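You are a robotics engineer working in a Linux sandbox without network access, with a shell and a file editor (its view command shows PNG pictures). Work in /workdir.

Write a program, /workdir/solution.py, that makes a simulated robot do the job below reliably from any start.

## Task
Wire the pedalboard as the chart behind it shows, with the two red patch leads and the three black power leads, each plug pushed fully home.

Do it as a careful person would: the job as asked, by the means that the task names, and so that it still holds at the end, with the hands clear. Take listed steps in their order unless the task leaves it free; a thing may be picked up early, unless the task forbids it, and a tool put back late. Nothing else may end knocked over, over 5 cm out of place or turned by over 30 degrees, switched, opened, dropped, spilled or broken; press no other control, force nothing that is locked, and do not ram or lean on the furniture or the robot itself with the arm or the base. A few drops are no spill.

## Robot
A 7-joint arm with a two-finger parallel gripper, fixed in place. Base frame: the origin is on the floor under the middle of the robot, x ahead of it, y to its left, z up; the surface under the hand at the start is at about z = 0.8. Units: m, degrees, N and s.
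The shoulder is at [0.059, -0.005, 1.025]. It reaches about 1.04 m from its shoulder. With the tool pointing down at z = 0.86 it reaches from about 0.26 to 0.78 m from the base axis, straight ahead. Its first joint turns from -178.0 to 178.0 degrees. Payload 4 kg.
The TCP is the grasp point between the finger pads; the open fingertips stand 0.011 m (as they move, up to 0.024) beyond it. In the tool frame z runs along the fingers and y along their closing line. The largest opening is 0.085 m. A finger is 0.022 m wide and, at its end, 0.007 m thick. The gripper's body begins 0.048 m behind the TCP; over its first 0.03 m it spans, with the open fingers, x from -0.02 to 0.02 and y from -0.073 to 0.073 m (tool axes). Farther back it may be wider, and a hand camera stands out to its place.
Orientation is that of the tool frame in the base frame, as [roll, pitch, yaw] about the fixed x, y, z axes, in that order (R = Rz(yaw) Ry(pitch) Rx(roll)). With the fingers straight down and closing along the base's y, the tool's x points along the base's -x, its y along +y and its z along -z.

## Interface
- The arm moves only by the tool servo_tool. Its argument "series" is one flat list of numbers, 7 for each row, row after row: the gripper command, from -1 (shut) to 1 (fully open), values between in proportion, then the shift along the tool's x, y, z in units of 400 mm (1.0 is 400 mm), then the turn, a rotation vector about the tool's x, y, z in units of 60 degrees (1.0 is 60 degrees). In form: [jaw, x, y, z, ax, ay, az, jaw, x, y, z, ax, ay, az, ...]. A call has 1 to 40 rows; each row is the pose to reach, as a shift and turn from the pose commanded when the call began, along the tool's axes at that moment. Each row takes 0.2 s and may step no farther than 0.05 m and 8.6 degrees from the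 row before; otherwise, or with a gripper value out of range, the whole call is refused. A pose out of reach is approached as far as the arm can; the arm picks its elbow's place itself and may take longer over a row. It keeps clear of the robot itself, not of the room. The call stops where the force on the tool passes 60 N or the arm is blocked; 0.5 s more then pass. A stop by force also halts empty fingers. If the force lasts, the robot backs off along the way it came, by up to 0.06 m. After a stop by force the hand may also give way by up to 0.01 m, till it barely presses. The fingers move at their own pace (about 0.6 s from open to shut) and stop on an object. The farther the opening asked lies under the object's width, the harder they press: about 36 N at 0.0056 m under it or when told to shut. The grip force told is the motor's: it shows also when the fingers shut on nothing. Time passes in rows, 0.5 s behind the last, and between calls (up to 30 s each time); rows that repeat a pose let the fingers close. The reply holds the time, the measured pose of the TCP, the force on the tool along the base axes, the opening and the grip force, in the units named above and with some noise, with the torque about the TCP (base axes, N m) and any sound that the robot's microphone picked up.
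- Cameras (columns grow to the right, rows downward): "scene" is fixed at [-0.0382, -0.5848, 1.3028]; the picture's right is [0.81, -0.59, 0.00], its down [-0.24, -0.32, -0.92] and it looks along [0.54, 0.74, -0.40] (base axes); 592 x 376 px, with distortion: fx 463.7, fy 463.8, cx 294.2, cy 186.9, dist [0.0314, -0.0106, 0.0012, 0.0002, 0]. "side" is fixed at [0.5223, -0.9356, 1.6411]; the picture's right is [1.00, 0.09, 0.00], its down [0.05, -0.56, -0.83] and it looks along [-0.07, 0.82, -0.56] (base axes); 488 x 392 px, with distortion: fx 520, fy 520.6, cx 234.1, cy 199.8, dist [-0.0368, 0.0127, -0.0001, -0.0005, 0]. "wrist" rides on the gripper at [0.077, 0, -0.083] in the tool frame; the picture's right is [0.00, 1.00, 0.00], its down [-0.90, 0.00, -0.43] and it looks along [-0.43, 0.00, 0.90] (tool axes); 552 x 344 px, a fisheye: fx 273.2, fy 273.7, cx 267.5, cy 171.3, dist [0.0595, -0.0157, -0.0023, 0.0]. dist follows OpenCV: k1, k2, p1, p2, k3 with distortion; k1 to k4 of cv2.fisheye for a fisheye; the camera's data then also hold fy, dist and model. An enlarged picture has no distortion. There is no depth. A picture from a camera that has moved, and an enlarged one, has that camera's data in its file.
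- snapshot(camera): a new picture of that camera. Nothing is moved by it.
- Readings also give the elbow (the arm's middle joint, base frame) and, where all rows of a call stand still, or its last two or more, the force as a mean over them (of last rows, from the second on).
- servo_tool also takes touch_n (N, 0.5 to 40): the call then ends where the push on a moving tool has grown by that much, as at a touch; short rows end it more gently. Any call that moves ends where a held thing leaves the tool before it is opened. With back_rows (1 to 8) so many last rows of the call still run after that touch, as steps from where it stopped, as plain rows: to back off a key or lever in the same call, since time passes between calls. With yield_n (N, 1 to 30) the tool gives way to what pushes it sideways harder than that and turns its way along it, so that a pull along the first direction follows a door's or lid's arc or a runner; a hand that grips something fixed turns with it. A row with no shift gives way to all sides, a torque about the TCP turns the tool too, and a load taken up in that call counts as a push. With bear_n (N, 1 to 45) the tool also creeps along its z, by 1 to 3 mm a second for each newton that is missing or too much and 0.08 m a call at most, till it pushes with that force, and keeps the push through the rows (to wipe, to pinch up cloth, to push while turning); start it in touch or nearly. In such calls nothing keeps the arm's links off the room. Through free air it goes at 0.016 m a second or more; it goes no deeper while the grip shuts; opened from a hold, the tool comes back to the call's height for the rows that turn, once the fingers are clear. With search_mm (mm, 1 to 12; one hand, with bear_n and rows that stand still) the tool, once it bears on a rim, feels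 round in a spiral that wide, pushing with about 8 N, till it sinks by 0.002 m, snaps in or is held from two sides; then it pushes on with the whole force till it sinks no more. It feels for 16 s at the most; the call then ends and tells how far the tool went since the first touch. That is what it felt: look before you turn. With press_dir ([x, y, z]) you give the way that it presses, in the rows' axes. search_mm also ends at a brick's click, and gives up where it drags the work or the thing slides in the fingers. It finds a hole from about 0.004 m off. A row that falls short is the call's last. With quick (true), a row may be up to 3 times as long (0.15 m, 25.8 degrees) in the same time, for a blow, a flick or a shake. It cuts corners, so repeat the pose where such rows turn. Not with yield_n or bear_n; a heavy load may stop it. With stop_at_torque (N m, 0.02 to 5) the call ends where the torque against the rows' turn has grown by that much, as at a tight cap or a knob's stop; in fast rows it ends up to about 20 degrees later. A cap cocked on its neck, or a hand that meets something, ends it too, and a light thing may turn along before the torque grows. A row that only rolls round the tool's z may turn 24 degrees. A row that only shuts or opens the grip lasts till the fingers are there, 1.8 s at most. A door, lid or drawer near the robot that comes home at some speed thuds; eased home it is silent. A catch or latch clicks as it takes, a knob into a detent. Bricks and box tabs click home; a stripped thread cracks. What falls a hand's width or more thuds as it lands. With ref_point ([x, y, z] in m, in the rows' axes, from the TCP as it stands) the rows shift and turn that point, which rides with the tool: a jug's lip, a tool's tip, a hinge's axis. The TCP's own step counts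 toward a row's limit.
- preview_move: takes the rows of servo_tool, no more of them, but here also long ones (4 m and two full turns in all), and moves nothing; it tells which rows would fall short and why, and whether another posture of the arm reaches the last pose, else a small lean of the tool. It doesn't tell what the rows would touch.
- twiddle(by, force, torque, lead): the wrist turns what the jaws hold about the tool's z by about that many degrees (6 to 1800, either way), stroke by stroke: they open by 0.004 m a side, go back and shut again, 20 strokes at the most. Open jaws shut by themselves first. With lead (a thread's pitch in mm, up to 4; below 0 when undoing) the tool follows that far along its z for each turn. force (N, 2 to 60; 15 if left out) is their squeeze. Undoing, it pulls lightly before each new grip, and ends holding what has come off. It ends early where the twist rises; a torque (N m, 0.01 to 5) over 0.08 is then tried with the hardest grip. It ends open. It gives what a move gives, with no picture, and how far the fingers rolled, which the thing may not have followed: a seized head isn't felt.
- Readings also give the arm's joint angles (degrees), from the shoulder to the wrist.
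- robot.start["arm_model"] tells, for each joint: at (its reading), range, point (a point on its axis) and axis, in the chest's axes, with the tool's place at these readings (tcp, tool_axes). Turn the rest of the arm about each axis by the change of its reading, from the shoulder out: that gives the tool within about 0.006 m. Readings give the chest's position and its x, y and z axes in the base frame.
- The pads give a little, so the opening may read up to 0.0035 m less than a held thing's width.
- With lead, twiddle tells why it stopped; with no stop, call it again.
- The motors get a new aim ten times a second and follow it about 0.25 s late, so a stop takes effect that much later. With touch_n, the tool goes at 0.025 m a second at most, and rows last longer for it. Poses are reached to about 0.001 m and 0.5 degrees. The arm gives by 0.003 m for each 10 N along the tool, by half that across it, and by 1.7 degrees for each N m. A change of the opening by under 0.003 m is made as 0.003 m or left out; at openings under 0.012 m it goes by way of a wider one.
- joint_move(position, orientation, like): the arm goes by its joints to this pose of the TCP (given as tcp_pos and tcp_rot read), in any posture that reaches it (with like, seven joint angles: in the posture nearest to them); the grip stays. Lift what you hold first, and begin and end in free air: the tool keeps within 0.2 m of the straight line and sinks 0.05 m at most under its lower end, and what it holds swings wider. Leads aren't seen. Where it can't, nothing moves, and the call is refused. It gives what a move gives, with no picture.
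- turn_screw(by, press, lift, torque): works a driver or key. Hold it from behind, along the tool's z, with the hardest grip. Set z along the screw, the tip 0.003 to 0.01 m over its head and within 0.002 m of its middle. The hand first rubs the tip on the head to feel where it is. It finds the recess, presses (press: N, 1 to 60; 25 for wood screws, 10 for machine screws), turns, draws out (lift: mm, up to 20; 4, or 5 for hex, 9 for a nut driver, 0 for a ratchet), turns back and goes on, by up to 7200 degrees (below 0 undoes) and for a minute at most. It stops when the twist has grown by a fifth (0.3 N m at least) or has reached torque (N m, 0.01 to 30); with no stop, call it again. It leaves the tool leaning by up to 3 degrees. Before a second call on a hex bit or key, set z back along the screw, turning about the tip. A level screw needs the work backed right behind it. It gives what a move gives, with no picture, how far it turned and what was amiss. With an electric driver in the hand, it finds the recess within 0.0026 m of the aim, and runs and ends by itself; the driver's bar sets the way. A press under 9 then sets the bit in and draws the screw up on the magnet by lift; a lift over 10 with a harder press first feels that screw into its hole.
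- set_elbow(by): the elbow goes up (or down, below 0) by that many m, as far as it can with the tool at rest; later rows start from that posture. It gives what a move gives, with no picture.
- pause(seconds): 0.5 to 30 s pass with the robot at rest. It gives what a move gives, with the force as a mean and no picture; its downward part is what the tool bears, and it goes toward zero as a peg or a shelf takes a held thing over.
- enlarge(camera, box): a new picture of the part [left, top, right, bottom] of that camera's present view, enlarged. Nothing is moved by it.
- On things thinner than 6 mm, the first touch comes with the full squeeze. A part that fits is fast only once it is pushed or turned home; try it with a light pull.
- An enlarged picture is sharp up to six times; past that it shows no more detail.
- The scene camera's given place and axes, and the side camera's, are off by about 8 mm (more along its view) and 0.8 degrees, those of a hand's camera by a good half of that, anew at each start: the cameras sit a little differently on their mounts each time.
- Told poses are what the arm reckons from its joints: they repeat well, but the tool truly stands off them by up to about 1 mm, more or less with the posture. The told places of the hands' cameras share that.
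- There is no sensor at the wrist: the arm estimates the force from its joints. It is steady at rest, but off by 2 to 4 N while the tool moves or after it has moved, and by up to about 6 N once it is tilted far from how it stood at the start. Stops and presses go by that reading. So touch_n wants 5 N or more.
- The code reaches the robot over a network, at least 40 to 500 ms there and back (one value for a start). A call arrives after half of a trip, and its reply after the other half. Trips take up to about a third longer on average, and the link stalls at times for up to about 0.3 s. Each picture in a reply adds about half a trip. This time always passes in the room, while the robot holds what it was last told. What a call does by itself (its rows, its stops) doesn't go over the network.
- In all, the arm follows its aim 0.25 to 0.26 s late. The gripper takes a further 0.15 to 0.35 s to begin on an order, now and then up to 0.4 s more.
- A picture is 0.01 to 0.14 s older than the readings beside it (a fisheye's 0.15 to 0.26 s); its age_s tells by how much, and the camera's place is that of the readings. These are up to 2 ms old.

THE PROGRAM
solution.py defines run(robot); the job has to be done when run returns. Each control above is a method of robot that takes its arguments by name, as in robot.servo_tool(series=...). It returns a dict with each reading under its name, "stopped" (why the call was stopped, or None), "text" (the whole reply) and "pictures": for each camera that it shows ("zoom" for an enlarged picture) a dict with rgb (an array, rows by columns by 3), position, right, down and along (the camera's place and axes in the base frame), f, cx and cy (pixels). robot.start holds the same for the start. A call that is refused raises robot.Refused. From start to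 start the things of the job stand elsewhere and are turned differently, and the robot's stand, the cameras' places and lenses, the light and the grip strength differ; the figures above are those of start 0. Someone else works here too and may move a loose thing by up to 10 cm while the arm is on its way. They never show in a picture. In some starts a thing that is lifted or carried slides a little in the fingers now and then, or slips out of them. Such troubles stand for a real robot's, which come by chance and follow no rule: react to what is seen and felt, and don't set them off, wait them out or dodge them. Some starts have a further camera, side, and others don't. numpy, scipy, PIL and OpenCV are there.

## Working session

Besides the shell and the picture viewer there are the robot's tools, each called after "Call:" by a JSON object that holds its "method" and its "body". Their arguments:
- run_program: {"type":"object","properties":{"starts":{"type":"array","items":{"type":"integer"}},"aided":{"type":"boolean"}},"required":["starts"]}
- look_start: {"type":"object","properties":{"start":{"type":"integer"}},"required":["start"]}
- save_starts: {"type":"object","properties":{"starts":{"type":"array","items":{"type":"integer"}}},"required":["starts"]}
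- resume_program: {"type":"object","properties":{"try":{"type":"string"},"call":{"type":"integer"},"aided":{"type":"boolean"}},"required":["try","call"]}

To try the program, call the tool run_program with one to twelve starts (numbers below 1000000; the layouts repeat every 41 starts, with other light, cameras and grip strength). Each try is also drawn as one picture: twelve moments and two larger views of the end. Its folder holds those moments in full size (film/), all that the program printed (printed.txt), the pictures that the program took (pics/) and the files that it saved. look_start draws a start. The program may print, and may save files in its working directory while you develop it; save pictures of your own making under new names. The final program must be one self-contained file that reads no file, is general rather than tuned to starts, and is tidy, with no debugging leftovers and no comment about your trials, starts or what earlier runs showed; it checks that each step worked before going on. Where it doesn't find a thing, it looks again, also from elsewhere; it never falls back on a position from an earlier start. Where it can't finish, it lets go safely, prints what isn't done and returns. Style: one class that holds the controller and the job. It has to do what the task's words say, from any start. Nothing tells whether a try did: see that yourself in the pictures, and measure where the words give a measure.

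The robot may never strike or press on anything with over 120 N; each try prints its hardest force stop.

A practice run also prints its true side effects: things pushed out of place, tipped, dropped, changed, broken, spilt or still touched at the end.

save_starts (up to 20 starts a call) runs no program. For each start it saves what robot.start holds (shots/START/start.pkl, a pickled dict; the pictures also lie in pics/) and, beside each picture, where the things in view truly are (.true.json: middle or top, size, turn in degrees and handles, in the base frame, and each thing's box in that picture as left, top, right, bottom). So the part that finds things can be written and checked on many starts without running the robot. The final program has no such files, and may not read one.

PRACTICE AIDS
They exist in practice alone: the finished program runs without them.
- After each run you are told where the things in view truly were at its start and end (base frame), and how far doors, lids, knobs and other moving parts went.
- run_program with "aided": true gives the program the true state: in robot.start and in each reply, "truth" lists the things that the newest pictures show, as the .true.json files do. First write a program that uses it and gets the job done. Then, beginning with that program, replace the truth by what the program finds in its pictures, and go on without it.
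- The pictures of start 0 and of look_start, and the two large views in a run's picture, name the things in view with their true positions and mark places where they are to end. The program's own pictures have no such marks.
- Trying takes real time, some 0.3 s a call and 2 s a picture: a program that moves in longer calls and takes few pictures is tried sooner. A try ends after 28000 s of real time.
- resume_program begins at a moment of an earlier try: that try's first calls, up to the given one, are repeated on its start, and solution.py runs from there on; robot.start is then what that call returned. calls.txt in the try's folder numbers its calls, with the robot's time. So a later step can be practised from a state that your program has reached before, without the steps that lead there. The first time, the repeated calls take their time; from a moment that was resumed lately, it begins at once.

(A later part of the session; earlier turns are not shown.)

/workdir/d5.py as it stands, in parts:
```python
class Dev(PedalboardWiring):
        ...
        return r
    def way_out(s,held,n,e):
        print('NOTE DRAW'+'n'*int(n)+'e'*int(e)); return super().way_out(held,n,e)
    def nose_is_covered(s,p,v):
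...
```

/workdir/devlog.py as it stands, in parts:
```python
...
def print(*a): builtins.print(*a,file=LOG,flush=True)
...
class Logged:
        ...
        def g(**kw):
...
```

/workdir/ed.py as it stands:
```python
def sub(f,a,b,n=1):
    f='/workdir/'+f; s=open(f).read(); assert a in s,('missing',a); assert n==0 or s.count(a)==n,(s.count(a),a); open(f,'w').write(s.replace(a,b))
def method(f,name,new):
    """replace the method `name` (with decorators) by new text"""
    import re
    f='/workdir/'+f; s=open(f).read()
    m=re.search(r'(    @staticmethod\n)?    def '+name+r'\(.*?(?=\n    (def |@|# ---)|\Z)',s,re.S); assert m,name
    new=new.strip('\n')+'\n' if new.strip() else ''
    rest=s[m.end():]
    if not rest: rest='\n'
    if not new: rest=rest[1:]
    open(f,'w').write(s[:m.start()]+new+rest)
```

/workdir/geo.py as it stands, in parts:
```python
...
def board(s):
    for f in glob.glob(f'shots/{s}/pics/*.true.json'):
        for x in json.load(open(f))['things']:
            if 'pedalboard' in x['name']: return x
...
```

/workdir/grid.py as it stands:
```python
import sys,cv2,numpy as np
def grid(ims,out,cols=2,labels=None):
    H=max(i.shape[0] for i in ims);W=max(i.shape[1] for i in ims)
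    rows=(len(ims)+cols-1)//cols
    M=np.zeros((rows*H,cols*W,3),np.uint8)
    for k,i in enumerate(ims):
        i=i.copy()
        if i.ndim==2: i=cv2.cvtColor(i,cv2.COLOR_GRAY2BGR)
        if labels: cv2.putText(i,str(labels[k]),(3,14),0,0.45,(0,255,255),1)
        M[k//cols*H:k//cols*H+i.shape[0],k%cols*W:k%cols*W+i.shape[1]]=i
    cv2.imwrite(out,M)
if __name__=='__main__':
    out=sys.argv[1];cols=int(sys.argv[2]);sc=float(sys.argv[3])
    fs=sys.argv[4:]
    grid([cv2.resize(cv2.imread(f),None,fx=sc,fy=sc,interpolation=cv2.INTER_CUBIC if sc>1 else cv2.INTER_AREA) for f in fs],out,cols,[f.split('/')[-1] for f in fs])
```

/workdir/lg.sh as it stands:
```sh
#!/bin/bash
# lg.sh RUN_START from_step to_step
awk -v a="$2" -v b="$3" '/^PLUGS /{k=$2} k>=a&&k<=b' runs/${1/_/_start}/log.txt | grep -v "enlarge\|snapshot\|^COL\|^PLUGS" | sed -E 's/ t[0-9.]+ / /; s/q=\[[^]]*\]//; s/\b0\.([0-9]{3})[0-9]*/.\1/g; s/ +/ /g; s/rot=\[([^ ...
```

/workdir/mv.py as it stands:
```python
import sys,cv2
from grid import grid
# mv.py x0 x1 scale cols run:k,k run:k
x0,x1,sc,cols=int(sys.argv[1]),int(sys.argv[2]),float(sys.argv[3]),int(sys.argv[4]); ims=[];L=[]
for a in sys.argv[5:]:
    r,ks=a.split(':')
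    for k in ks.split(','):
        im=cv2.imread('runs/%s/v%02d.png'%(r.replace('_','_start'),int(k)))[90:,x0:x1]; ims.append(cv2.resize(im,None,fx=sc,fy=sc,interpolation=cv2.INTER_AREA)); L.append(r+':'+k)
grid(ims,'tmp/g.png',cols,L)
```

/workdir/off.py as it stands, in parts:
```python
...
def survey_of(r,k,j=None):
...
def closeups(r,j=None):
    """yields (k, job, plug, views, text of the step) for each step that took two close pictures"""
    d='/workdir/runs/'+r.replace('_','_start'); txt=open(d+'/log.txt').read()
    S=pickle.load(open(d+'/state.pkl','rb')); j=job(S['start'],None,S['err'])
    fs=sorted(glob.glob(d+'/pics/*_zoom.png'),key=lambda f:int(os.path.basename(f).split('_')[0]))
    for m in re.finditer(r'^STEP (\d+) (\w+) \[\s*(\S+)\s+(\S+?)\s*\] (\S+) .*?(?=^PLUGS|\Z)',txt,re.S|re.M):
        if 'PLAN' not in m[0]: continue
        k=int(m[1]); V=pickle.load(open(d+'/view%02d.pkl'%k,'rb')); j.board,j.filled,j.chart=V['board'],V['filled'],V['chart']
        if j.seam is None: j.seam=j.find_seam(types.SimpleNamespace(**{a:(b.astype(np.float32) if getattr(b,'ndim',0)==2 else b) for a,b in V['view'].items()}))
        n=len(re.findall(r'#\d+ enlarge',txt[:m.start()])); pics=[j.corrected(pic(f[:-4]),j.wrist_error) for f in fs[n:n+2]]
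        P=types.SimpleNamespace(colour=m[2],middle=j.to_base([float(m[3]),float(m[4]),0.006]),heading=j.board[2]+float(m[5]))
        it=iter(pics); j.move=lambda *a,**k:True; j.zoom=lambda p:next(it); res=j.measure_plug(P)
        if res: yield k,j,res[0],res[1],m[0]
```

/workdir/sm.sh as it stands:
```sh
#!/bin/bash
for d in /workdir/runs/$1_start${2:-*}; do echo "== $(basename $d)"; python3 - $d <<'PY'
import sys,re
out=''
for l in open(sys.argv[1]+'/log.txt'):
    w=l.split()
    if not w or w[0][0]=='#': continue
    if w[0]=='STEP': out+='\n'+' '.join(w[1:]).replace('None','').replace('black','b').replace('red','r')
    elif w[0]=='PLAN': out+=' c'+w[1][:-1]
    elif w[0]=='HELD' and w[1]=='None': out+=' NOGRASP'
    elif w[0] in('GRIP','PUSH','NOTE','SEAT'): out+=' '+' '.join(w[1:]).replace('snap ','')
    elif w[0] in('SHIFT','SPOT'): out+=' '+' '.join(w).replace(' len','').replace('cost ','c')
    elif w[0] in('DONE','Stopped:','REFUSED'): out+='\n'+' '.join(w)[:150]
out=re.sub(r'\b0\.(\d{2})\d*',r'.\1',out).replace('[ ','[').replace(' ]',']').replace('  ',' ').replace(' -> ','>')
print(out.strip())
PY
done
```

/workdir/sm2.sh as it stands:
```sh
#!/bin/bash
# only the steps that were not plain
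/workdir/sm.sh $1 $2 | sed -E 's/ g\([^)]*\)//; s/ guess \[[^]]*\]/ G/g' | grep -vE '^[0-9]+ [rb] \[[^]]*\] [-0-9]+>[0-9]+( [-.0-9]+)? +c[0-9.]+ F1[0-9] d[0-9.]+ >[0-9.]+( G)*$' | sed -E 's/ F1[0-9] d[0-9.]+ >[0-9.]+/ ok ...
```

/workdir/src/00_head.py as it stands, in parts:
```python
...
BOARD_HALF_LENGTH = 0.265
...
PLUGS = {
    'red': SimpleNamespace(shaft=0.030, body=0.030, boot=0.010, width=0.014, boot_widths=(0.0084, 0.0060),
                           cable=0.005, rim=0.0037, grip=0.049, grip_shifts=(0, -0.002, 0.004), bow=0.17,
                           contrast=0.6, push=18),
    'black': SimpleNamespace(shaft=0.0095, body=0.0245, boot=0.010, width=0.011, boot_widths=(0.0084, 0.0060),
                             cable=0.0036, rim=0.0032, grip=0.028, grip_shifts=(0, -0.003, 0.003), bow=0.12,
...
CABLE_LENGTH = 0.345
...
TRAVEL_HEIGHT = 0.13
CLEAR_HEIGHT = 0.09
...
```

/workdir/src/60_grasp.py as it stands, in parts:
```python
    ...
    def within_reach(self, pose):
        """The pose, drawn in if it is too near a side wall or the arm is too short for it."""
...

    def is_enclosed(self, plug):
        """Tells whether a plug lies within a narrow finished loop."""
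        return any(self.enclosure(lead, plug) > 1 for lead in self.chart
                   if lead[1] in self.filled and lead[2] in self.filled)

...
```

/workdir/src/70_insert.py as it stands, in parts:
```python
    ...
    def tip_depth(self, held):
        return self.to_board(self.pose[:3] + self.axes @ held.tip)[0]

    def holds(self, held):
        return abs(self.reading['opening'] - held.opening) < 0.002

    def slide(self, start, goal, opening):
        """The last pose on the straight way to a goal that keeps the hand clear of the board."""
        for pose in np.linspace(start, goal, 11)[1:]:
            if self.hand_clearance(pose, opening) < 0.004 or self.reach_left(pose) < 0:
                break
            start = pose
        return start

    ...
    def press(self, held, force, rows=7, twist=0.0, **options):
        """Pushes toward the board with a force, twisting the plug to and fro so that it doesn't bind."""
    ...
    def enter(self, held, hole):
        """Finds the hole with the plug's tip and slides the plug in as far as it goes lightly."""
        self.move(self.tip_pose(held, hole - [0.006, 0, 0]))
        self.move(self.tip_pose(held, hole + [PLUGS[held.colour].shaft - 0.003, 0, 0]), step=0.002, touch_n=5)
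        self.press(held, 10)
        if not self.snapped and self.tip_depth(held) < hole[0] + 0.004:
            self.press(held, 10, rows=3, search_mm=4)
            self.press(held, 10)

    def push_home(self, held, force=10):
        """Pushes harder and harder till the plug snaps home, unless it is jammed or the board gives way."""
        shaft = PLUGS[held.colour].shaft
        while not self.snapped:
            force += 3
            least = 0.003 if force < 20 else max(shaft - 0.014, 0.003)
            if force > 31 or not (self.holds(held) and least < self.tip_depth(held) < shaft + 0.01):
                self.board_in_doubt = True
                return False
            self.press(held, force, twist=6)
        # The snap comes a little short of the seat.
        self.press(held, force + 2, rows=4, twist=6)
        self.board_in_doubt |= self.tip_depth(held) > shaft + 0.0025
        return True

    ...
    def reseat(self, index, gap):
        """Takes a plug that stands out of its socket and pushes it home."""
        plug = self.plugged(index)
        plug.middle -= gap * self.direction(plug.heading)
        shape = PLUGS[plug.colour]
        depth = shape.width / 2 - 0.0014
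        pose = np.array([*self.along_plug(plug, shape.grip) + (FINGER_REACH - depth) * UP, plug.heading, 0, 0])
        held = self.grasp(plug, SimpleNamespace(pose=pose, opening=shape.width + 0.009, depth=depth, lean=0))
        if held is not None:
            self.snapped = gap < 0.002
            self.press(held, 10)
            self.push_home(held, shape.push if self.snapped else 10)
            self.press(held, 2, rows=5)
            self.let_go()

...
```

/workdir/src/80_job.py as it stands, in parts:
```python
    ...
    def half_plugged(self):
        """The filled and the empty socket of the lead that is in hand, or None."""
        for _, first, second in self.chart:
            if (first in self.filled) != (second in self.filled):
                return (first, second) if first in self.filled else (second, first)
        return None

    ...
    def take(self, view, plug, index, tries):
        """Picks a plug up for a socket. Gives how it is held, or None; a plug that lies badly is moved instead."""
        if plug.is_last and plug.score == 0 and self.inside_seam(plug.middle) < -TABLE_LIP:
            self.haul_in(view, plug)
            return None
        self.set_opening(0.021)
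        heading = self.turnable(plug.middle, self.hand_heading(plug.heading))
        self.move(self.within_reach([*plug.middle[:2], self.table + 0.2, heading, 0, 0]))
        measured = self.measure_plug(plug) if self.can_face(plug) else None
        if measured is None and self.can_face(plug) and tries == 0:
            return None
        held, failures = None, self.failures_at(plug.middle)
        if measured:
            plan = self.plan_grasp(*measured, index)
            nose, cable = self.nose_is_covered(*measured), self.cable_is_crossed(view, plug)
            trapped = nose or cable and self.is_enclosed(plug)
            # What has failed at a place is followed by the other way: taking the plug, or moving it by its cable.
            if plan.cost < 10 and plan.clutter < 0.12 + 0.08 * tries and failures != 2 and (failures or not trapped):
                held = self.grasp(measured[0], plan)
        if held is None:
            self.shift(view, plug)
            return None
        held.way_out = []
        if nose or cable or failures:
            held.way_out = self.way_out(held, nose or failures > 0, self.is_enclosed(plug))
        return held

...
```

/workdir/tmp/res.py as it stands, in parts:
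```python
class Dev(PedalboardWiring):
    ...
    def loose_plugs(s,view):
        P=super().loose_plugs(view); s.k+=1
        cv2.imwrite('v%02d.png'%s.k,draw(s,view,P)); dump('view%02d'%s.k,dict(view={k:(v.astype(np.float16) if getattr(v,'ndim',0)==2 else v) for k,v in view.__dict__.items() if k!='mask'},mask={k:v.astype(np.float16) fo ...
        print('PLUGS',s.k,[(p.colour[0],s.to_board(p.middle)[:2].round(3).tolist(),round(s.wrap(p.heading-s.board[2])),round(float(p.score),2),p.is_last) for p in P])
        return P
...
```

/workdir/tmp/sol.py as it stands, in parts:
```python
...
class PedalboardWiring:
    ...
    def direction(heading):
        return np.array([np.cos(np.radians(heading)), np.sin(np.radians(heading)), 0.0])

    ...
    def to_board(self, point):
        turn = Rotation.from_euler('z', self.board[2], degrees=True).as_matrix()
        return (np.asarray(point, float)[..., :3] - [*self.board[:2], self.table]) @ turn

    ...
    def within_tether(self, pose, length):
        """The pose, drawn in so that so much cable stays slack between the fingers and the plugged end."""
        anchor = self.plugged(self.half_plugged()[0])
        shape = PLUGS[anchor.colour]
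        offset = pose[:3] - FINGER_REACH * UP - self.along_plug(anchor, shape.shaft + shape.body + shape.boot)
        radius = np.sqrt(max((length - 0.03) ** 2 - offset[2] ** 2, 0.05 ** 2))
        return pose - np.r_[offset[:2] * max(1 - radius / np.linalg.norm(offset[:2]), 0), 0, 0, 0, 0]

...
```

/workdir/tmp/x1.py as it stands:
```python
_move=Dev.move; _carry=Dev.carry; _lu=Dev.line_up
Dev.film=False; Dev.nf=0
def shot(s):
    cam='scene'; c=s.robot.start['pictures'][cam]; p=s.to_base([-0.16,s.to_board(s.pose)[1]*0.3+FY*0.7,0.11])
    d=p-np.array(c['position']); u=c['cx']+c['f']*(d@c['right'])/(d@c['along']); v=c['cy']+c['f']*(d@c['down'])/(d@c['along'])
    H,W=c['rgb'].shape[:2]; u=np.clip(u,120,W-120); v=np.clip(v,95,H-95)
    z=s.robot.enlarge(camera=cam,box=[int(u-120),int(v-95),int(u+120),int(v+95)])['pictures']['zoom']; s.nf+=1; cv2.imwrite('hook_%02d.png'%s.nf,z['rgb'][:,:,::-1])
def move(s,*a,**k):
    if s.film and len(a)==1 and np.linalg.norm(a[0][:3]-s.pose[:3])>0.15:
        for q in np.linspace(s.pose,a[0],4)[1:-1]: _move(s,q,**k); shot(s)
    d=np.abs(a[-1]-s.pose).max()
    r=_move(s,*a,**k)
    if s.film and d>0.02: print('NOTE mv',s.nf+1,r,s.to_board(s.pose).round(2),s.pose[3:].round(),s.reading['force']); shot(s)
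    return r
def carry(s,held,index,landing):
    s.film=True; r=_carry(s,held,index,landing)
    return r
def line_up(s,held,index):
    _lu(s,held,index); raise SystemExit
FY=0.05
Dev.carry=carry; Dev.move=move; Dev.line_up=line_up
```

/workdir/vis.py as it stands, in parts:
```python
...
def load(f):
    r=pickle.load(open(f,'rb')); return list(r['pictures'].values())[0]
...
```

```bash
cd /workdir && ./sm2.sh 038; grep -H "^SEAT" runs/038*/log.txt | cut -c6-; cat runs/038*/printed.txt | head
```

```text
== 038_start42
4 r [-.13 -.00] 62>5 c0.9 SPOT [-.09 .00] 50 SHIFT .05 back .09
9 b [-.14 .10] -80>1 c1.9 nose SPOT [-.09 .23] 60 SHIFT .13 back .11 nopinch
10 b [-.14 .09] -78>1 c1.8 nose SPOT [-.09 .22] 61 SHIFT .13 back .12
11 b [-.19 .04] -129>1 c0.0 ok located [0.7 1.6 -0.5]
DONE 10 431
== 038_start46
4 r [-.16 .26] 55>2 c1.2 SPOT [-.09 .28] 52 SHIFT .07 back .09
11 b [-.18 .14] -86>6 c1.1 nose SPOT [-.19 .07] -84 SHIFT .02 back .02
DONE 10 401
== 038_start48
3 r [-.08 .08] -108>3 .28 c0.0 carryfail .01 True [-.08 .09 .12] held
5 b [-.19 -.15] 80>8 nomeasure
6 b [-.13 -.02] 63>8 c1.5 nose SPOT [-.08 -.05] 43 SHIFT .05 back .09
8 r [-.08 .06] -113>3 .28 c0.0 carryfail .01 True [-.08 .07 .09] held G
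9 b [-.19 .25] -118>6 c0.0 ok located [0.4 1.3 -0.1] G
11 r [-.08 .06] -118>3 .28 c0.0 DRAW carryfail .01 True [-.09 .07 .07] G
12 r [-.08 .06] -116>3 .28 c0.0 DRAWn ok
13 r [-.05 .16] 23>2 c1.2 SPOT [-.08 .27] 48 SHIFT .01 back .02 held
14 r [-.06 .23] 38>2 c0.9 DRAW ok
16 b [-.18 -.05] 8>7 c0.0 ok 1:1.4 RESEAT 1 >8.8 1:0.6
DONE 10 524
== 038_start60
2 r [-.14 -.12] -68>9 c0.0 DRAW ok
3 r [-.05 .07] -82>2 -.01 c0.2 nose SPOT [-.08 -.06] -82 SHIFT .01 back .04
4 r [-.08 -.06] -80>2 -.01 c0.0 DRAW ok
5 r [-.16 -.05] 89>3 nomeasure
6 r [-.16 -.05] 88>3 nomeasure SPOT [-.09 -.08] -59 SHIFT .07 back .10 nopinch
7 r [-.16 -.02] -87>3 c0.7 DRAWn ok
11 b [-.04 .10] 48>7 c12.5 nose SPOT [-.08 -.06] -41 SHIFT .05 back .08 G
12 b [-.09 .01] 31>7 nomeasure SPOT [-.19 -.04] -84 SHIFT .04 back .02
13 b [-.12 -.02] -24>7 c2.4 nose SPOT [-.19 -.07] -85 SHIFT .01 back .06
15 b [-.20 .21] -112>6 c0.0 search FAIL d11.3 located [-0. 0.8 -0.]
16 b [-.15 .16] 73>1 c1.7 nose SPOT [-0.1 .23] 63 SHIFT .04 back .09
17 b [-.11 .11] -105>1 c2.5 nose SPOT [-.08 .22] 59 SHIFT .07 back .09
18 b [-.12 .13] -81>1 nomeasure SPOT [-.09 .16] 52 SHIFT .07 back .08 6:2.4 RESEAT 6 ok
19 b [-.13 .09] -103>1 c1.6 NOGRASP SPOT [-.19 .07] 82 SHIFT .05 back .09 nopinch
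20 b [-.11 .08] -111>1 c0.0 DRAWn ok
DONE 10 626
== 038_start62
2 r [-.14 .01] -68>3 c1.5 SPOT [-.08 -.00] -49 SHIFT .03 back .02
DONE 10 380
== 038_start65
10 b [-.07 .11] -31>6 c1.2 SPOT [-.19 .07] -84 SHIFT .02 back .05
11 b [-.15 .06] -75>6 c0.0 DRAW search ok 3:2.2 RESEAT 3 FAIL d57.5 RISESTOP moved [6.8 13.1 -2.7] located [0.6 0.9 0.1]
DONE 10 429
== 038_start67
1 WAY [-.18 .14] SHIFT .17 back .02
2 r [-.11 -.09] 54>5 -.13 c0.0 DRAW ok
3 r [-.13 -.14] -63>9 c0.9 SPOT [-.09 -.16] -54 SHIFT .01 back .09
7 b [-.18 .03] 82>8 c0.3 DRAW ok
8 b [-.05 .05] 9>10 c1.2 SPOT [-.08 .06] 47 SHIFT .01 back .02
9 b [-.08 .06] 48>10 c0.0 DRAW search ok
10 b [-.20 .21] -94>6 c0.0 search ok
12 b [-.11 .06] 83>4 nomeasure
13 b [-.11 .07] 84>4 nomeasure SPOT [-.19 .06] 84 SHIFT .09 back .11 held RISESTOP
14 b [-.18 -.02] 112>4 c0.0 search ok
15 b [-.11 .03] 65>7 c1.8 nose SPOT [-.19 -.04] -84 SHIFT .01 back .05
16 b [-.14 -.03] -84>7 c2.0 SPOT [-.19 -.09] -86 SHIFT .01 back .02 nopinch
17 b [-.14 -.03] -82>7 c1.7 DRAWn ok
DONE 10 523
== 038_start70
2 r [-.15 -.00] -74>3 c0.8 SPOT [-.10 -.01] -55 SHIFT .10 back .02
5 r [-.12 .00] 63>5 c0.9 SPOT [-.08 .02] 52 SHIFT .05 back .09
DONE 10 405
038_start48/log.txt:SEAT 1:1.4
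038_start48/log.txt:SEAT 1:0.6
038_start60/log.txt:SEAT 6:2.4
038_start65/log.txt:SEAT 3:2.2
```

```bash
cd /workdir && awk '/^SEAT 3/{f=1} f' runs/038_start65/log.txt | grep -v "enlarge\|snapshot" | sed -E 's/ t[0-9.]+ / /; s/q=\[[^]]*\]//; s/.press_dir[^}]*\}//; s/\b0\.([0-9]{3})[0-9]*/.\1/g; s/ +/ /g; s/\{.mean force[^}]*\}//' | cut -c1-170 | head -40; grep -n "^PUSH\|^STEP" runs/038_start65/log.txt | head -8; grep "^COL" runs/038_start65/log.txt | tail -5
```

```text
SEAT 3:2.2
NOTE RESEAT 3
GRASP err (array([700.1, 107.9, 849. ]), 0) pose [0. 0.] op .023
 #390 servo6 b=[-.021 .105 .130] rot=[-179.8, 0.2, -133.9] F=[-1.9, -1.0, 1.3] op=.023 
 #391 servo12 {'touch_n': 10} b=[-.021 .105 .075] rot=[-179.8, 0.1, -133.9] F=[-0.7, -0.8, 1.0] op=.023 
 #392 servo9 {'touch_n': 6} b=[-.020 .105 .067] rot=[179.9, -0.3, -133.9] F=[-1.2, 0.0, 1.2] op=.023 
 #393 servo2 b=[-.020 .106 .067] rot=[179.9, -0.2, -133.9] F=[-1.7, 0.3, 1.5] op=.014 
HELD namespace(colour='red', tip=array([-.048, -0. , .018]), lean=0, opening=.014, taken_at=array([ .397, .569, .867, 46.1 , -0.2 , 0.1 ]))
 #394 servo7 {'bear_n': 10, b=[-.020 .106 .067] rot=[-180.0, -0.4, -133.8] F=[-6.3, -6.7, 3.2] op=.014 
 #395 servo7 {'bear_n': 13, b=[-.018 .106 .067] rot=[179.9, -0.6, -133.7] F=[-6.8, -10.3, 3.7] op=.014 
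 #396 servo7 {'bear_n': 16, b=[-.017 .106 .067] rot=[-179.9, -1.1, -133.8] F=[-10.4, -13.6, 5.2] op=.014 
 #397 servo7 {'bear_n': 19, b=[-.017 .106 .067] rot=[180.0, -1.3, -133.8] F=[-11.2, -16.7, 4.7] op=.014 
 #398 servo7 {'bear_n': 22, b=[-.016 .106 .067] rot=[-179.9, -1.4, -133.8] F=[-12.3, -18.4, 2.4] op=.013 
 #399 servo7 {'bear_n': 25, b=[-.015 .106 .067] rot=[-179.8, -1.9, -133.9] F=[-14.5, -21.7, 5.3] op=.013 
 #400 servo7 {'bear_n': 28, b=[-.010 .106 .066] rot=[-180.0, -1.8, -133.6] F=[-14.2, -19.9, 4.3] op=.014 
 #401 servo7 {'bear_n': 31, b=[.009 .110 .065] rot=[179.8, -0.8, -134.6] F=[-13.0, -13.8, 2.0] op=.014 
PUSH FAIL d57.5
 #402 servo5 {'bear_n': 2, b=[.008 .110 .065] rot=[179.7, -0.4, -134.6] F=[-4.6, -1.1, 1.9] op=.014 
 #403 servo2 b=[.008 .110 .065] rot=[179.7, -0.4, -134.5] F=[-0.7, -2.0, 1.7] op=.023 
 #404 servo15 {'touch_n': 7.0} b=[.008 .107 .070] rot=[180.0, -0.3, -133.9] F=[0.1, -1.3, 2.8] op=.023 stopped in row 3: the force on the tool changed by as much as was a
 #405 servo5 b=[.008 .108 .066] rot=[179.7, -0.7, -134.4] F=[-2.4, 1.3, 5.1] op=.023 
 #406 servo2 b=[.007 .108 .065] rot=[179.7, -0.7, -134.3] F=[-3.5, 1.0, 5.2] op=.035 
 #407 servo15 {'touch_n': 7.0} b=[-.005 .106 .129] rot=[179.7, -0.7, -134.4] F=[-0.2, -1.1, 1.2] op=.035 
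NOTE RISESTOP
 #408 servo10 b=[-.121 -.000 .308] rot=[179.9, 4.0, -134.2] F=[-1.1, -0.1, 0.7] op=.085 
 #409 joint0 b=[-.119 .000 .309] rot=[179.9, 4.1, -134.1] F=[-1.4, -0.6, 0.6] op=.085 
COL [ 2.8 14.6 -5.2]
NOTE moved [ 6.8 13.1 -2.7]
 #411 servo12 b=[-.086 .229 .139] rot=[-180.0, -0.1, -136.5] F=[0.3, -1.1, 1.6] op=.085 
 #413 servo16 b=[-.084 -.230 .141 ] rot=[-180.0, -0.1, -136.5] F=[-0.3, -0.9, 1.6] op=.085 
NOTE located [0.6 0.9 0.1]
 #415 servo12 b=[-0.12 -.000 .309] rot=[180.0, 3.8, -136.5] F=[0.4, -1.4, 1.2] op=.085 
 #416 joint0 b=[-0.12 -.000 .309] rot=[180.0, 3.8, -136.5] F=[0.3, -1.3, 1.1] op=.085 
COL [-3.3 2. -2.3]
PLUGS 12 []
 #421 servo11 b=[-.059 .199 .139] rot=[179.9, 0.1, -136.5] F=[0.3, -0.2, 1.6] op=.085 
 #423 servo8 b=[-.059 .075 .140] rot=[179.9, 0.1, -136.5] F=[-1.2, -1.8, 1.3] op=.085 
 #425 servo8 b=[-0.06 -.062 .140] rot=[180.0, 0.2, -136.6] F=[-1.0, -0.6, 0.9] op=.085 
 #427 servo8 b=[-.060 -.199 .140] rot=[180.0, 0.2, -136.6] F=[-0.7, -0.6, 1.2] op=.085 
 #429 servo7 b=[-.060 -.198 .250] rot=[180.0, 0.2, -136.6] F=[-0.3, -1.0, 1.1] op=.085 
34:STEP 1 red [-0.1   -0.125] 71 -> 5 -0.1357
65:PUSH F19 d31.0
67:PUSH >31.3
79:STEP 2 red [-0.14  -0.115] -69 -> 9 None
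107:PUSH F19 d31.0
109:PUSH >31.7
121:STEP 3 red [-0.088  0.134] -101 -> 3 0.2857
151:PUSH F16 d30.5
COL [-2.8  2.2 -2.3]
COL [-2.7  2.2 -2.3]
COL [-2.5  1.7 -2.5]
COL [ 2.8 14.6 -5.2]
COL [-3.3  2.  -2.3]
```

```bash
cd /workdir && python3 - <<'E'
from off import *
S=pickle.load(open('runs/038_start65/seats.pkl','rb')); ims=[];L=[]
for i,p,b in S:
    if i==3: ims.append(cv2.resize(p['rgb'][:,:,::-1],(520,520)));L.append(str(i))
grid(ims,'tmp/g.png',2,L)
E
```

```text
(no output)
```

View /workdir/tmp/g.png

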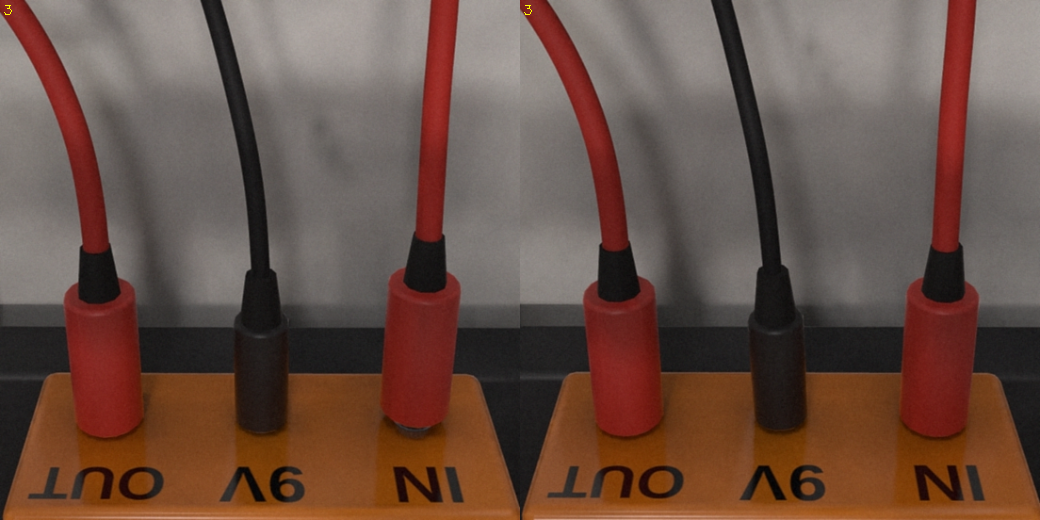

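```bash
cd /workdir && cat runs/03[2-8]*/log.txt | grep "^PUSH F[0-9]" | awk '{d=substr($3,2)+0; print (d>20?"red":"black"),$2}' | sort | uniq -c | tr '\n' ';'; echo; sed -n 151,155p runs/038_start65/log.txt | cut -c1-30; ./lg.sh 038_60 15 15 200 | sed -E 's/.press_dir[^}]*\}//; s/\{.mean force[^}]*\}//' | sed -n '/^HOLE/,/^NOTE located/p' | cut -c1-130 | head -24
```

```text
      8 black F10;     89 black F13;     29 black F16;      4 black F19;     59 red F16;     26 red F19;
PUSH F16 d30.5
  #124 t292.1 servo4 {'bear_n'
PUSH >30.6
  #125 t293.9 servo5 {'bear_n'
  #126 t295.4 servo2  b=[-0.01
HOLE [0. 0.3 0. ]
 #449 s5 b=[-.032 -.027 .069] r-136.2 F=[-1.3, -2.5, -0.8] op=.010 
 #450 s8 {T5} b=[-.022 -.028 .069] r-136.2 F=[-1.0, -1.0, 0.1] op=.010 stopped in row 8: the force on the tool changed by as much 
 #451 s7 {'bear_n': 10,  b=[-.021 -.028 .070] r-136.1 F=[-7.8, -8.5, 2.4] op=.010 
 #452 s3 {'bear_n': 10,  b=[-.020 -.029 .068] r-135.9 F=[-9.2, -6.8, 10.7] op=.010 {'mean force': [-5.92, -6.59, -0.
NOTE search
 #453 s7 {'bear_n': 10,  b=[-.020 -.029 .068] r-135.9 F=[-9.1, -5.4, 10.4] op=.010 
 #454 s7 {'bear_n': 13,  b=[-.019 -.028 .066] r-135.9 F=[-12.2, -8.8, 8.9] op=.010 
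 #455 s7 {'bear_n': 16,  b=[-.019 -.029 .066] r-135.8 F=[-12.8, -11.9, 6.6] op=.010 
 #456 s7 {'bear_n': 19,  b=[-.018 -.028 .065] r-135.5 F=[-14.8, -9.9, 7.3] op=.010 
 #457 s7 {'bear_n': 22,  b=[-.017 -.028 .064] r-135.9 F=[-17.1, -13.9, 5.4] op=.010 
 #458 s7 {'bear_n': 25,  b=[-.017 -.029 .063] r-135.9 F=[-20.5, -14.5, 6.6] op=.010 
 #459 s7 {'bear_n': 28,  b=[-.015 -.028 .063] r-135.8 F=[-22.6, -18.1, 7.2] op=.010 
 #460 s7 {'bear_n': 31,  b=[-.013 -.029 .063] r-135.6 F=[-25.7, -22.7, 7.1] op=.010 
PUSH FAIL d11.3
 #461 s5 {'bear_n': 2,  b=[-.014 -.028 .063 ] r-135.8 F=[-3.1, -0.4, 1.2] op=.010 
 #462 s35 {T10} b=[-.014 -.028 .063 ] r-135.8 F=[-1.6, 1.7, -0.2] op=.010 stopped in row 4: the force on the tool changed by as mu
 #463 s5 b=[-.014 -.028 .063] r-136.0 F=[-0.9, 1.7, 0.2] op=.010 
 #464 s2 b=[-.014 -.031 .062] r-136.0 F=[0.7, -1.4, -0.5] op=.020 
 #465 s16 {T7.0} b=[-.014 -.031 .130] r-136.0 F=[0.3, -1.1, -3.7] op=.020 
 #466 s10 b=[-.119 .001 .310] r-136.0 F=[-0.9, -1.0, -1.2] op=.085 
 #467 joint0 b=[-.120 .000 .309] r-136.0 F=[-0.2, -0.3, -1.5] op=.085 
 #469 s11 b=[-.086 .214 .140] r-136.0 F=[0.6, 0.4, -1.3] op=.085 
 #471 s16 b=[-.084 -.230 .140] r-136.0 F=[-1.0, -0.6, -2.0] op=.085 
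```

```bash
cd /workdir && python3 mv.py 130 830 0.55 3 038_48:3,8,11,12,13,14 038_60:11,12,13,16,18,19 038_67:12,13,15
```

```text
(no output)
```

View /workdir/tmp/g.png

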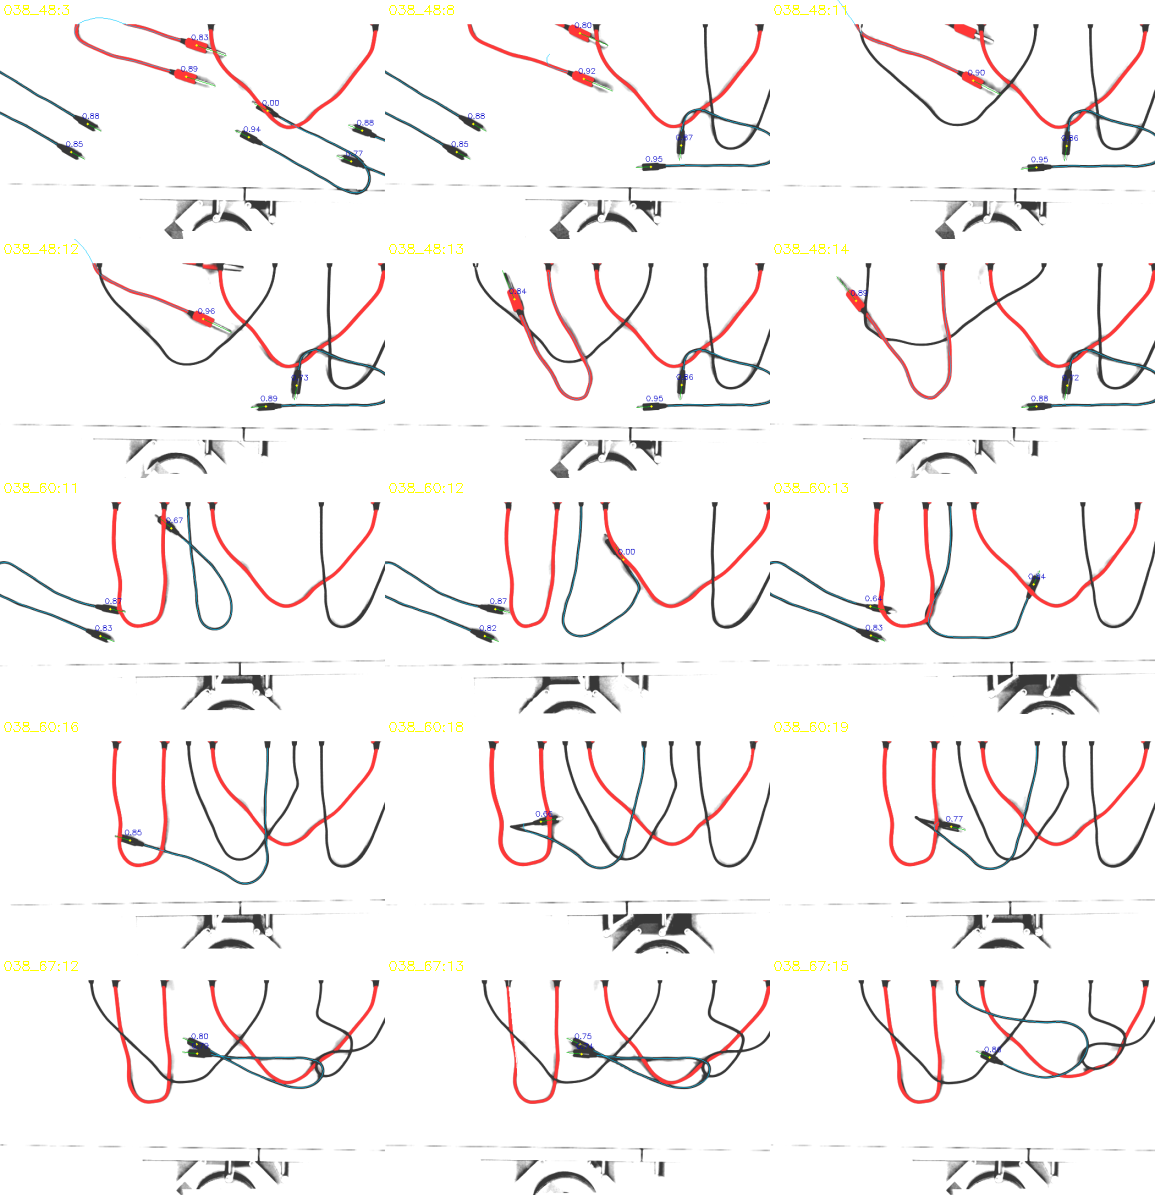

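```bash
cd /workdir && cat > t_en.py <<'E'
import re,glob,numpy as np
A={'red':[],'black':[]}
for f in sorted(glob.glob('runs/0[23]*/log.txt')):
    L=open(f).read().split('\n')
    for i,l in enumerate(L):
        if l.startswith('HOLE [') and i+8<len(L):
            B=[x for x in L[i+1:i+14]]
            P=[x for x in B if "'bear_n'" in x]
            if not P or "'bear_n': 10" not in P[0]: continue
            def dep(x):
                r=re.search(r"'ref_point': \[([^,]*),",x); b=re.search(r"b=\[\s*(\S+)\s+(\S+)\s+(\S+?)\s*\]",x); return (float(b[1])-float(r[1]))*1000,float(b[3])*1000,float(b[2])*1000
            try: d=dep(P[0])
            except: continue
            col='red' if -float(re.search(r"'ref_point': \[([^,]*),",P[0])[1])>0.038 else 'black'
            if len(P)>1 and 'search' in P[1]: print(f[5:-8].replace('start',''),col,' '.join('%.1f/%+.1f/%+.1f'%(dep(p)[0],dep(p)[2]-d[2],dep(p)[1]-d[1]) for p in P[:5]),[x for x in B if x.startswith('PUSH')][:1])
            else: A[col].append(d[0])
for c in A: print(c,len(A[c]),np.percentile(A[c],[0,2,5,10,25,50,75,90,100]).round(1))
E
python3 t_en.py | tail -22
```

```text
023_6 black 7.7/+0.0/+0.0 11.0/-1.2/+5.3 11.3/-1.2/+5.5 12.9/-1.5/+4.6 14.5/-1.7/+3.6 ['PUSH FAIL d24.5']
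025_10 black 5.1/+0.0/+0.0 9.9/+5.3/+9.6 13.2/+4.7/+10.3 13.1/+5.0/+9.9 ['PUSH FAIL d9.4']
027_10 black 3.6/+0.0/+0.0 6.5/-0.6/-0.2 6.5/-0.6/-0.2 9.2/-0.7/+0.3 10.6/-0.9/-0.2 ['PUSH F13 d9.1']
027_27 black 3.6/+0.0/+0.0 6.2/-1.8/+0.8 6.3/-1.8/+0.8 8.6/-1.8/+0.3 10.5/-1.9/+0.0 ['PUSH F16 d10.1']
032_55 black 4.0/+0.0/+0.0 7.1/-0.3/-2.5 7.2/-0.3/-2.4 8.2/-0.2/-3.2 9.9/-0.2/-3.3 ['PUSH F19 d11.0']
032_55 black 3.8/+0.0/+0.0 6.8/-0.1/-1.2 6.9/-0.1/-1.1 8.0/+0.0/-0.9 9.3/-0.2/-0.9 ['PUSH F19 d10.7']
034_28 black 4.8/+0.0/+0.0 8.1/+0.1/-1.1 8.2/+0.1/-0.9 9.3/+0.3/-0.3 11.4/+0.1/-0.1 ['PUSH F19 d11.6']
035_75 black 3.6/+0.0/+0.0 7.1/-2.0/+0.3 7.0/-2.0/+0.3 9.7/-1.9/+0.2 9.8/-1.8/+0.3 ['PUSH F13 d9.5']
038_60 black 4.3/+0.0/+0.0 5.7/-0.8/-2.1 5.7/-0.9/-2.2 6.4/-0.6/-3.5 6.8/-0.9/-4.3 []
038_65 black 4.0/+0.0/+0.0 7.0/-0.5/-0.1 7.0/-0.4/-0.3 8.8/-0.3/-1.8 11.3/-0.4/-2.2 ['PUSH F16 d10.5']
038_67 black 4.3/+0.0/+0.0 10.2/+0.8/+0.7 10.3/+0.8/+0.9 11.9/+0.8/+1.1 12.0/+0.8/+0.9 ['PUSH F13 d10.7']
038_67 black 4.5/+0.0/+0.0 8.8/-0.4/+0.2 8.8/-0.5/+0.2 10.7/-0.6/+0.1 11.8/-0.6/+0.3 ['PUSH F13 d10.0']
038_67 black 5.0/+0.0/+0.0 9.5/-1.1/+1.4 9.5/-1.1/+1.4 11.3/-1.0/+1.2 11.0/-1.2/+1.1 ['PUSH F10 d8.4']
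red 131 [11.  14.9 16.6 17.  18.6 19.4 20.  21.  23.2]
black 183 [ 0.6  3.9  4.2  4.4  5.   5.6  6.2  7.7 11.4]
```

```bash
cd /workdir && python3 - <<'E'
from ed import *
method('src/70_insert.py','push_home','''
    def push_home(self, held, most=25):
        """Pushes harder and harder till the plug snaps home, unless it is jammed or the board gives way."""
        shaft, force = PLUGS[held.colour].shaft, 10
        while not self.snapped:
            force += 3
            least = 0.003 if force < 20 else max(shaft - 0.014, 0.003)
            if force > most or not (self.holds(held) and least < self.tip_depth(held) < shaft + 0.007):
                self.board_in_doubt = True
                return False
            self.press(held, force, twist=6)
        # The snap comes a little short of the seat.
        self.press(held, force + 2, rows=4, twist=6)
        self.board_in_doubt |= self.tip_depth(held) > shaft + 0.0025
        return True
''')
sub('src/70_insert.py','''            self.snapped = gap < 0.002
            self.press(held, 10)
            self.push_home(held, shape.push if self.snapped else 10)
''','''            # A plug that has snapped before stays silent, so the push is kept to what its kind needs.
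            self.snapped = False
            self.press(held, 10)
            self.push_home(held, shape.push + 3 * self.reseated.count(index))
''')
sub('src/70_insert.py',"self.tip_depth(held) < hole[0] + 0.004:","self.tip_depth(held) < hole[0] + 0.003:")
sub('src/00_head.py',"push=18","push=19")
sub('src/00_head.py',"push=15","push=13")
E
./lg.sh 038_48 3 3 | sed -n '/^HELD/,$p' | cut -c1-110 | head -12; sed -i 's/^FY=.*/FY=0.15/' tmp/x1.py; python3 - <<'E'
import cv2,glob,re
from grid import grid
d='runs/038_start48'; txt=open(d+'/log.txt').read()
fs=sorted(glob.glob(d+'/pics/*_zoom.png'),key=lambda f:int(f.split('/')[-1].split('_')[0])); ims=[]
for k in (3,8,12):
    n=len(re.findall(r'#\d+ enlarge',txt[:txt.index('PLUGS %d '%k)])); im=cv2.imread(fs[n-2]); ims.append(cv2.resize(im,(400,400),interpolation=cv2.INTER_AREA))
grid(ims,'tmp/g.png',3,['3','8','12'])
E
```

```text
HELD namespace(colour='red', tip=array([-.049, 0. , .018]), lean=0, opening=.014, taken_at=array([ .368 , .356
 #107 s12 {T7.0} b=[-.082 .090 .118] r117.5 F=[-0.2, 3.6, -3.6] op=.014 stopped in row 11: the force on the to
NOTE carryfail .014 True [-0.08 0.09 0.12]
NOTE held
 #108 s7 b=[-.083 .088 .091] r117.5 F=[-0.6, -2.2, -1.8] op=.014 {'mean force': [-0.78, -2.01, -1.61]}
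 #109 s2 {T7.0} b=[-.082 .088 .091 ] r117.5 F=[1.1, -2.2, -0.1] op=.014 
 #110 s14 {T8} b=[-.082 .088 .026] r117.6 F=[-0.5, 0.5, -1.2] op=.014 
 #111 s2 b=[-.082 .088 .027] r117.5 F=[0.2, -0.5, -0.5] op=.023 {'mean force': [0.09, -0.41, -0.61]}
 #112 s23 {T7.0} b=[-.082 .087 .130] r117.5 F=[-0.8, 0.3, -0.1] op=.023 
 #113 s19 b=[-.119 -.000 .310] r-134.4 F=[-0.3, 1.0, -1.0] op=.084 {'mean force': [-0.58, 0.54, -0.48]}
 #114 joint0 b=[-.120 -.000 .310] r-134.4 F=[-0.1, 0.6, 0.1] op=.084 
 #116 s7 b=[-0.12 .100 .309] r-133.9 F=[-1.3, 0.5, -1.1] op=.084 {'mean force': [-1.24, 0.53, -1.04]}
```

View /workdir/tmp/g.png

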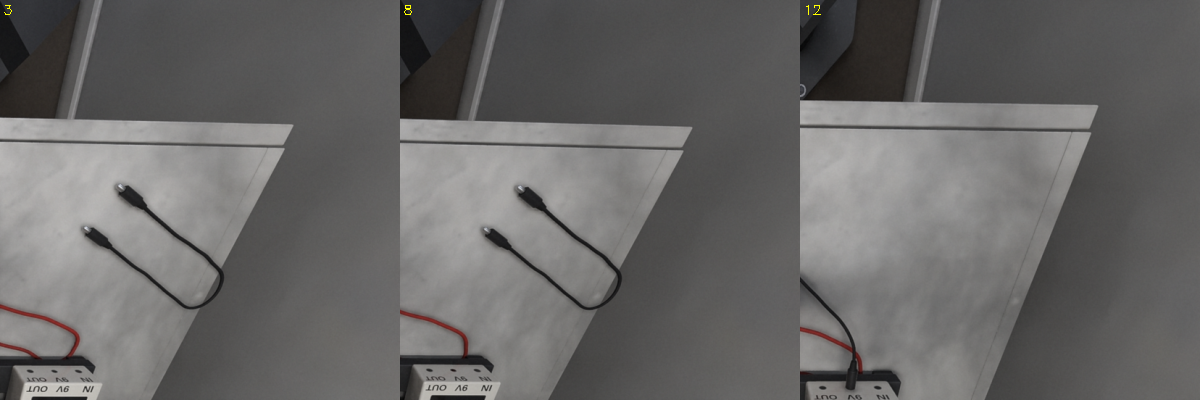

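```bash
cd /workdir && cat > t_rail.py <<'E'
from off import *
for d in sorted(glob.glob('runs/03[258]_start*')):
    r=d[5:].replace('start',''); txt=open(d+'/log.txt').read(); j=None
    for m in re.finditer(r'^STEP (\d+) (\w+) \[\s*(\S+)\s+(\S+?)\s*\] (\S+) .*?(?=^PLUGS|\Z)',txt,re.S|re.M):
        k=int(m[1])
        if m[2]=='WAY' or 'HELD name' not in m[0] or "True)" in re.search(r'^PLUGS %d .*'%k,txt,re.M)[0]: continue
        if m[2]!='red' and float(m[3])<-0.125: continue
        j,view,V=survey_of(r,k,j); P=j.loose_plugs(view); p=min(P,key=lambda p:np.hypot(*(j.to_board(p.middle)[:2]-[float(m[3]),float(m[4])])))
        c=j.to_board(p.cable); c=c[np.abs(c[:,1])<0.27]
        if len(c) and c[:,0].max()>-0.012: print(r,k,m[2],m[3],m[4],m[5],'max x %.3f at y %.2f n %d'%(c[:,0].max(),c[c[:,0].argmax(),1],(c[:,0]>-0.008).sum()),'FAIL' if 'carryfail' in m[0] else '')
E
python3 t_rail.py
```

```text
032_53 7 red -0.099 -0.134 109 max x -0.011 at y -0.27 n 0 
035_94 6 red -0.098 -0.133 108 max x -0.010 at y -0.27 n 0 
038_48 3 red -0.083 0.086 -108 max x 0.002 at y 0.21 n 13 FAIL
038_48 11 red -0.089 0.06 -118 max x 0.041 at y 0.27 n 11 FAIL
038_48 12 red -0.088 0.061 -116 max x 0.041 at y 0.27 n 12 
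038_67 5 red -0.097 0.103 -106 max x -0.007 at y 0.24 n 4 
```

```bash
cd /workdir && python3 - <<'E'
from ed import *
method('src/70_insert.py','way_out','''
    def way_out(self, held, plug, back_out):
        """Waypoints that bring a held plug out from under other cables or the board's rail.

        It goes up nose first and onward, so that what lies across its cable slides off behind. Before that it
        backs out from under what lies on its nose; in a narrow loop, which it would lift like a toggle, it turns
        along the loop instead and slides away from the bend.
        """
        ahead = np.r_[self.direction(self.board[2]), 0, 0, 0]
        first = low = self.pose + [0, 0, 0.003, 0, 0, 0]
        if self.is_enclosed(plug):
            first = self.slide(low, np.r_[low[:3], self.board[2], 0, 0], held.opening)
            low = self.slide(first, first + max(-0.11 - self.to_board(low)[0], 0) * ahead, held.opening)
        elif self.runs_under_rail(plug):
            first = low + [0, 0, 0.015, 0, 0, 0]
            low = first - max(self.to_board(low)[0] + 0.17, 0) * ahead
        elif back_out:
            back = (PLUGS[held.colour].grip + 0.01) * self.direction(low[3])
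            low = self.slide(low, low - np.r_[back, 0, 0, 0], held.opening)
        onward = low[:3] + 0.1 * self.direction(low[3])
        onward -= max(self.to_board(onward)[0] + 0.06, 0) * ahead[:3]
        waypoints = [first, low] + [np.r_[place[:2], self.table + height, low[3], tilt, 0] for place, height, tilt in (
            (low, CLEAR_HEIGHT, 25), (low, TRAVEL_HEIGHT, 40), (onward, 0.2, 45), (onward, 0.2, 0))]
        if self.half_plugged():
            waypoints = [self.within_tether(pose, CABLE_LENGTH) for pose in waypoints]
        return waypoints[:2] + [self.within_reach(pose) for pose in waypoints[2:]]
''')
sub('src/60_grasp.py','''    def is_enclosed(self, plug):''','''    def runs_under_rail(self, plug):
        x, y, _ = self.to_board(plug.cable).T
        return ((x > -0.005) & (np.abs(y) < BOARD_HALF_LENGTH)).any()

    def is_enclosed(self, plug):''')
sub('src/80_job.py','''        if nose or cable or failures:
            held.way_out = self.way_out(held, nose or failures > 0, self.is_enclosed(plug))
''','''        if nose or cable or failures or self.runs_under_rail(plug):
            held.way_out = self.way_out(held, plug, nose or failures > 0)
''')
sub('d5.py','''    def way_out(s,held,n,e):
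        print('NOTE DRAW'+'n'*int(n)+'e'*int(e)); return super().way_out(held,n,e)''','''    def way_out(s,held,p,n):
        print('NOTE DRAW'+'n'*int(n)+'e'*int(s.is_enclosed(p))+'r'*int(s.runs_under_rail(p))); return super().way_out(held,p,n)''')
E
cat > tmp/x3.py <<'E'
_lp=Dev.loose_plugs
def lp(s,view):
    P=_lp(s,view)
    if s.k>NSTEP: raise SystemExit
    return P
Dev.loose_plugs=lp
NSTEP=2
E
python3 mkres.py 038_48 3 tmp/x3.py
```

```text
1898 solution.py
call 93
```

Call:
{"method": "resume_program", "body": {"try": "038_start48", "call": 93}}

```text
start 48: the program ran to its end; ended at 310 s after 61 calls; force stops 0; side effects: none; picture: runs/039_start48/film.png
truly, at the start (base frame, m): red patch lead middle [0.341, 0.458, 0.803]; patch plug middle [0.374, 0.343, 0.807], turned 30.0 degrees; patch plug middle [0.416, 0.365, 0.807], turned -161.0 degrees; red patch lead middle [0.544, 0.098, 0.803]; patch plug middle [0.484, 0.203, 0.807], turned 176.0 degrees; patch plug middle [0.53, 0.215, 0.807], turned 48.0 degrees; black power lead middle [0.165, 0.5, 0.802]; power plug middle [0.172, 0.389, 0.805], turned -176.0 degrees; power plug middle [0.218, 0.402, 0.805], turned 141.0 degrees; black power lead middle [0.429, 0.128, 0.802]; power plug middle [0.373, 0.224, 0.805], turned -173.0 degrees; power plug middle [0.419, 0.239, 0.805], turned 31.0 degrees; black power lead middle [0.524, 0.008, 0.802]; power plug middle [0.456, 0.097, 0.806], turned -16.0 degrees; power plug middle [0.499, 0.118, 0.805], turned 30.0 degrees
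truly, at the end (base frame, m): red patch lead middle [0.35, 0.455, 0.803]; patch plug middle [0.382, 0.329, 0.807], turned 24.0 degrees; patch plug middle [0.416, 0.369, 0.807], turned -166.0 degrees; red patch lead middle [0.463, 0.234, 0.83]; patch plug middle [0.455, 0.381, 0.849], turned 122.0 degrees; patch plug middle [0.608, 0.232, 0.849], turned 132.0 degrees; black power lead middle [0.165, 0.5, 0.802]; power plug middle [0.172, 0.389, 0.805], turned -176.0 degrees; power plug middle [0.218, 0.402, 0.805], turned 141.0 degrees; black power lead middle [0.43, 0.128, 0.802]; power plug middle [0.373, 0.225, 0.806], turned 151.0 degrees; power plug middle [0.419, 0.239, 0.806], turned 48.0 degrees; black power lead middle [0.541, 0.09, 0.816]; power plug middle [0.424, 0.148, 0.806], turned 27.0 degrees; power plug middle [0.625, 0.206, 0.849], turned -88.0 degrees; pedalboard middle [0.532, 0.397, 0.845], turned -44.0 degrees
```

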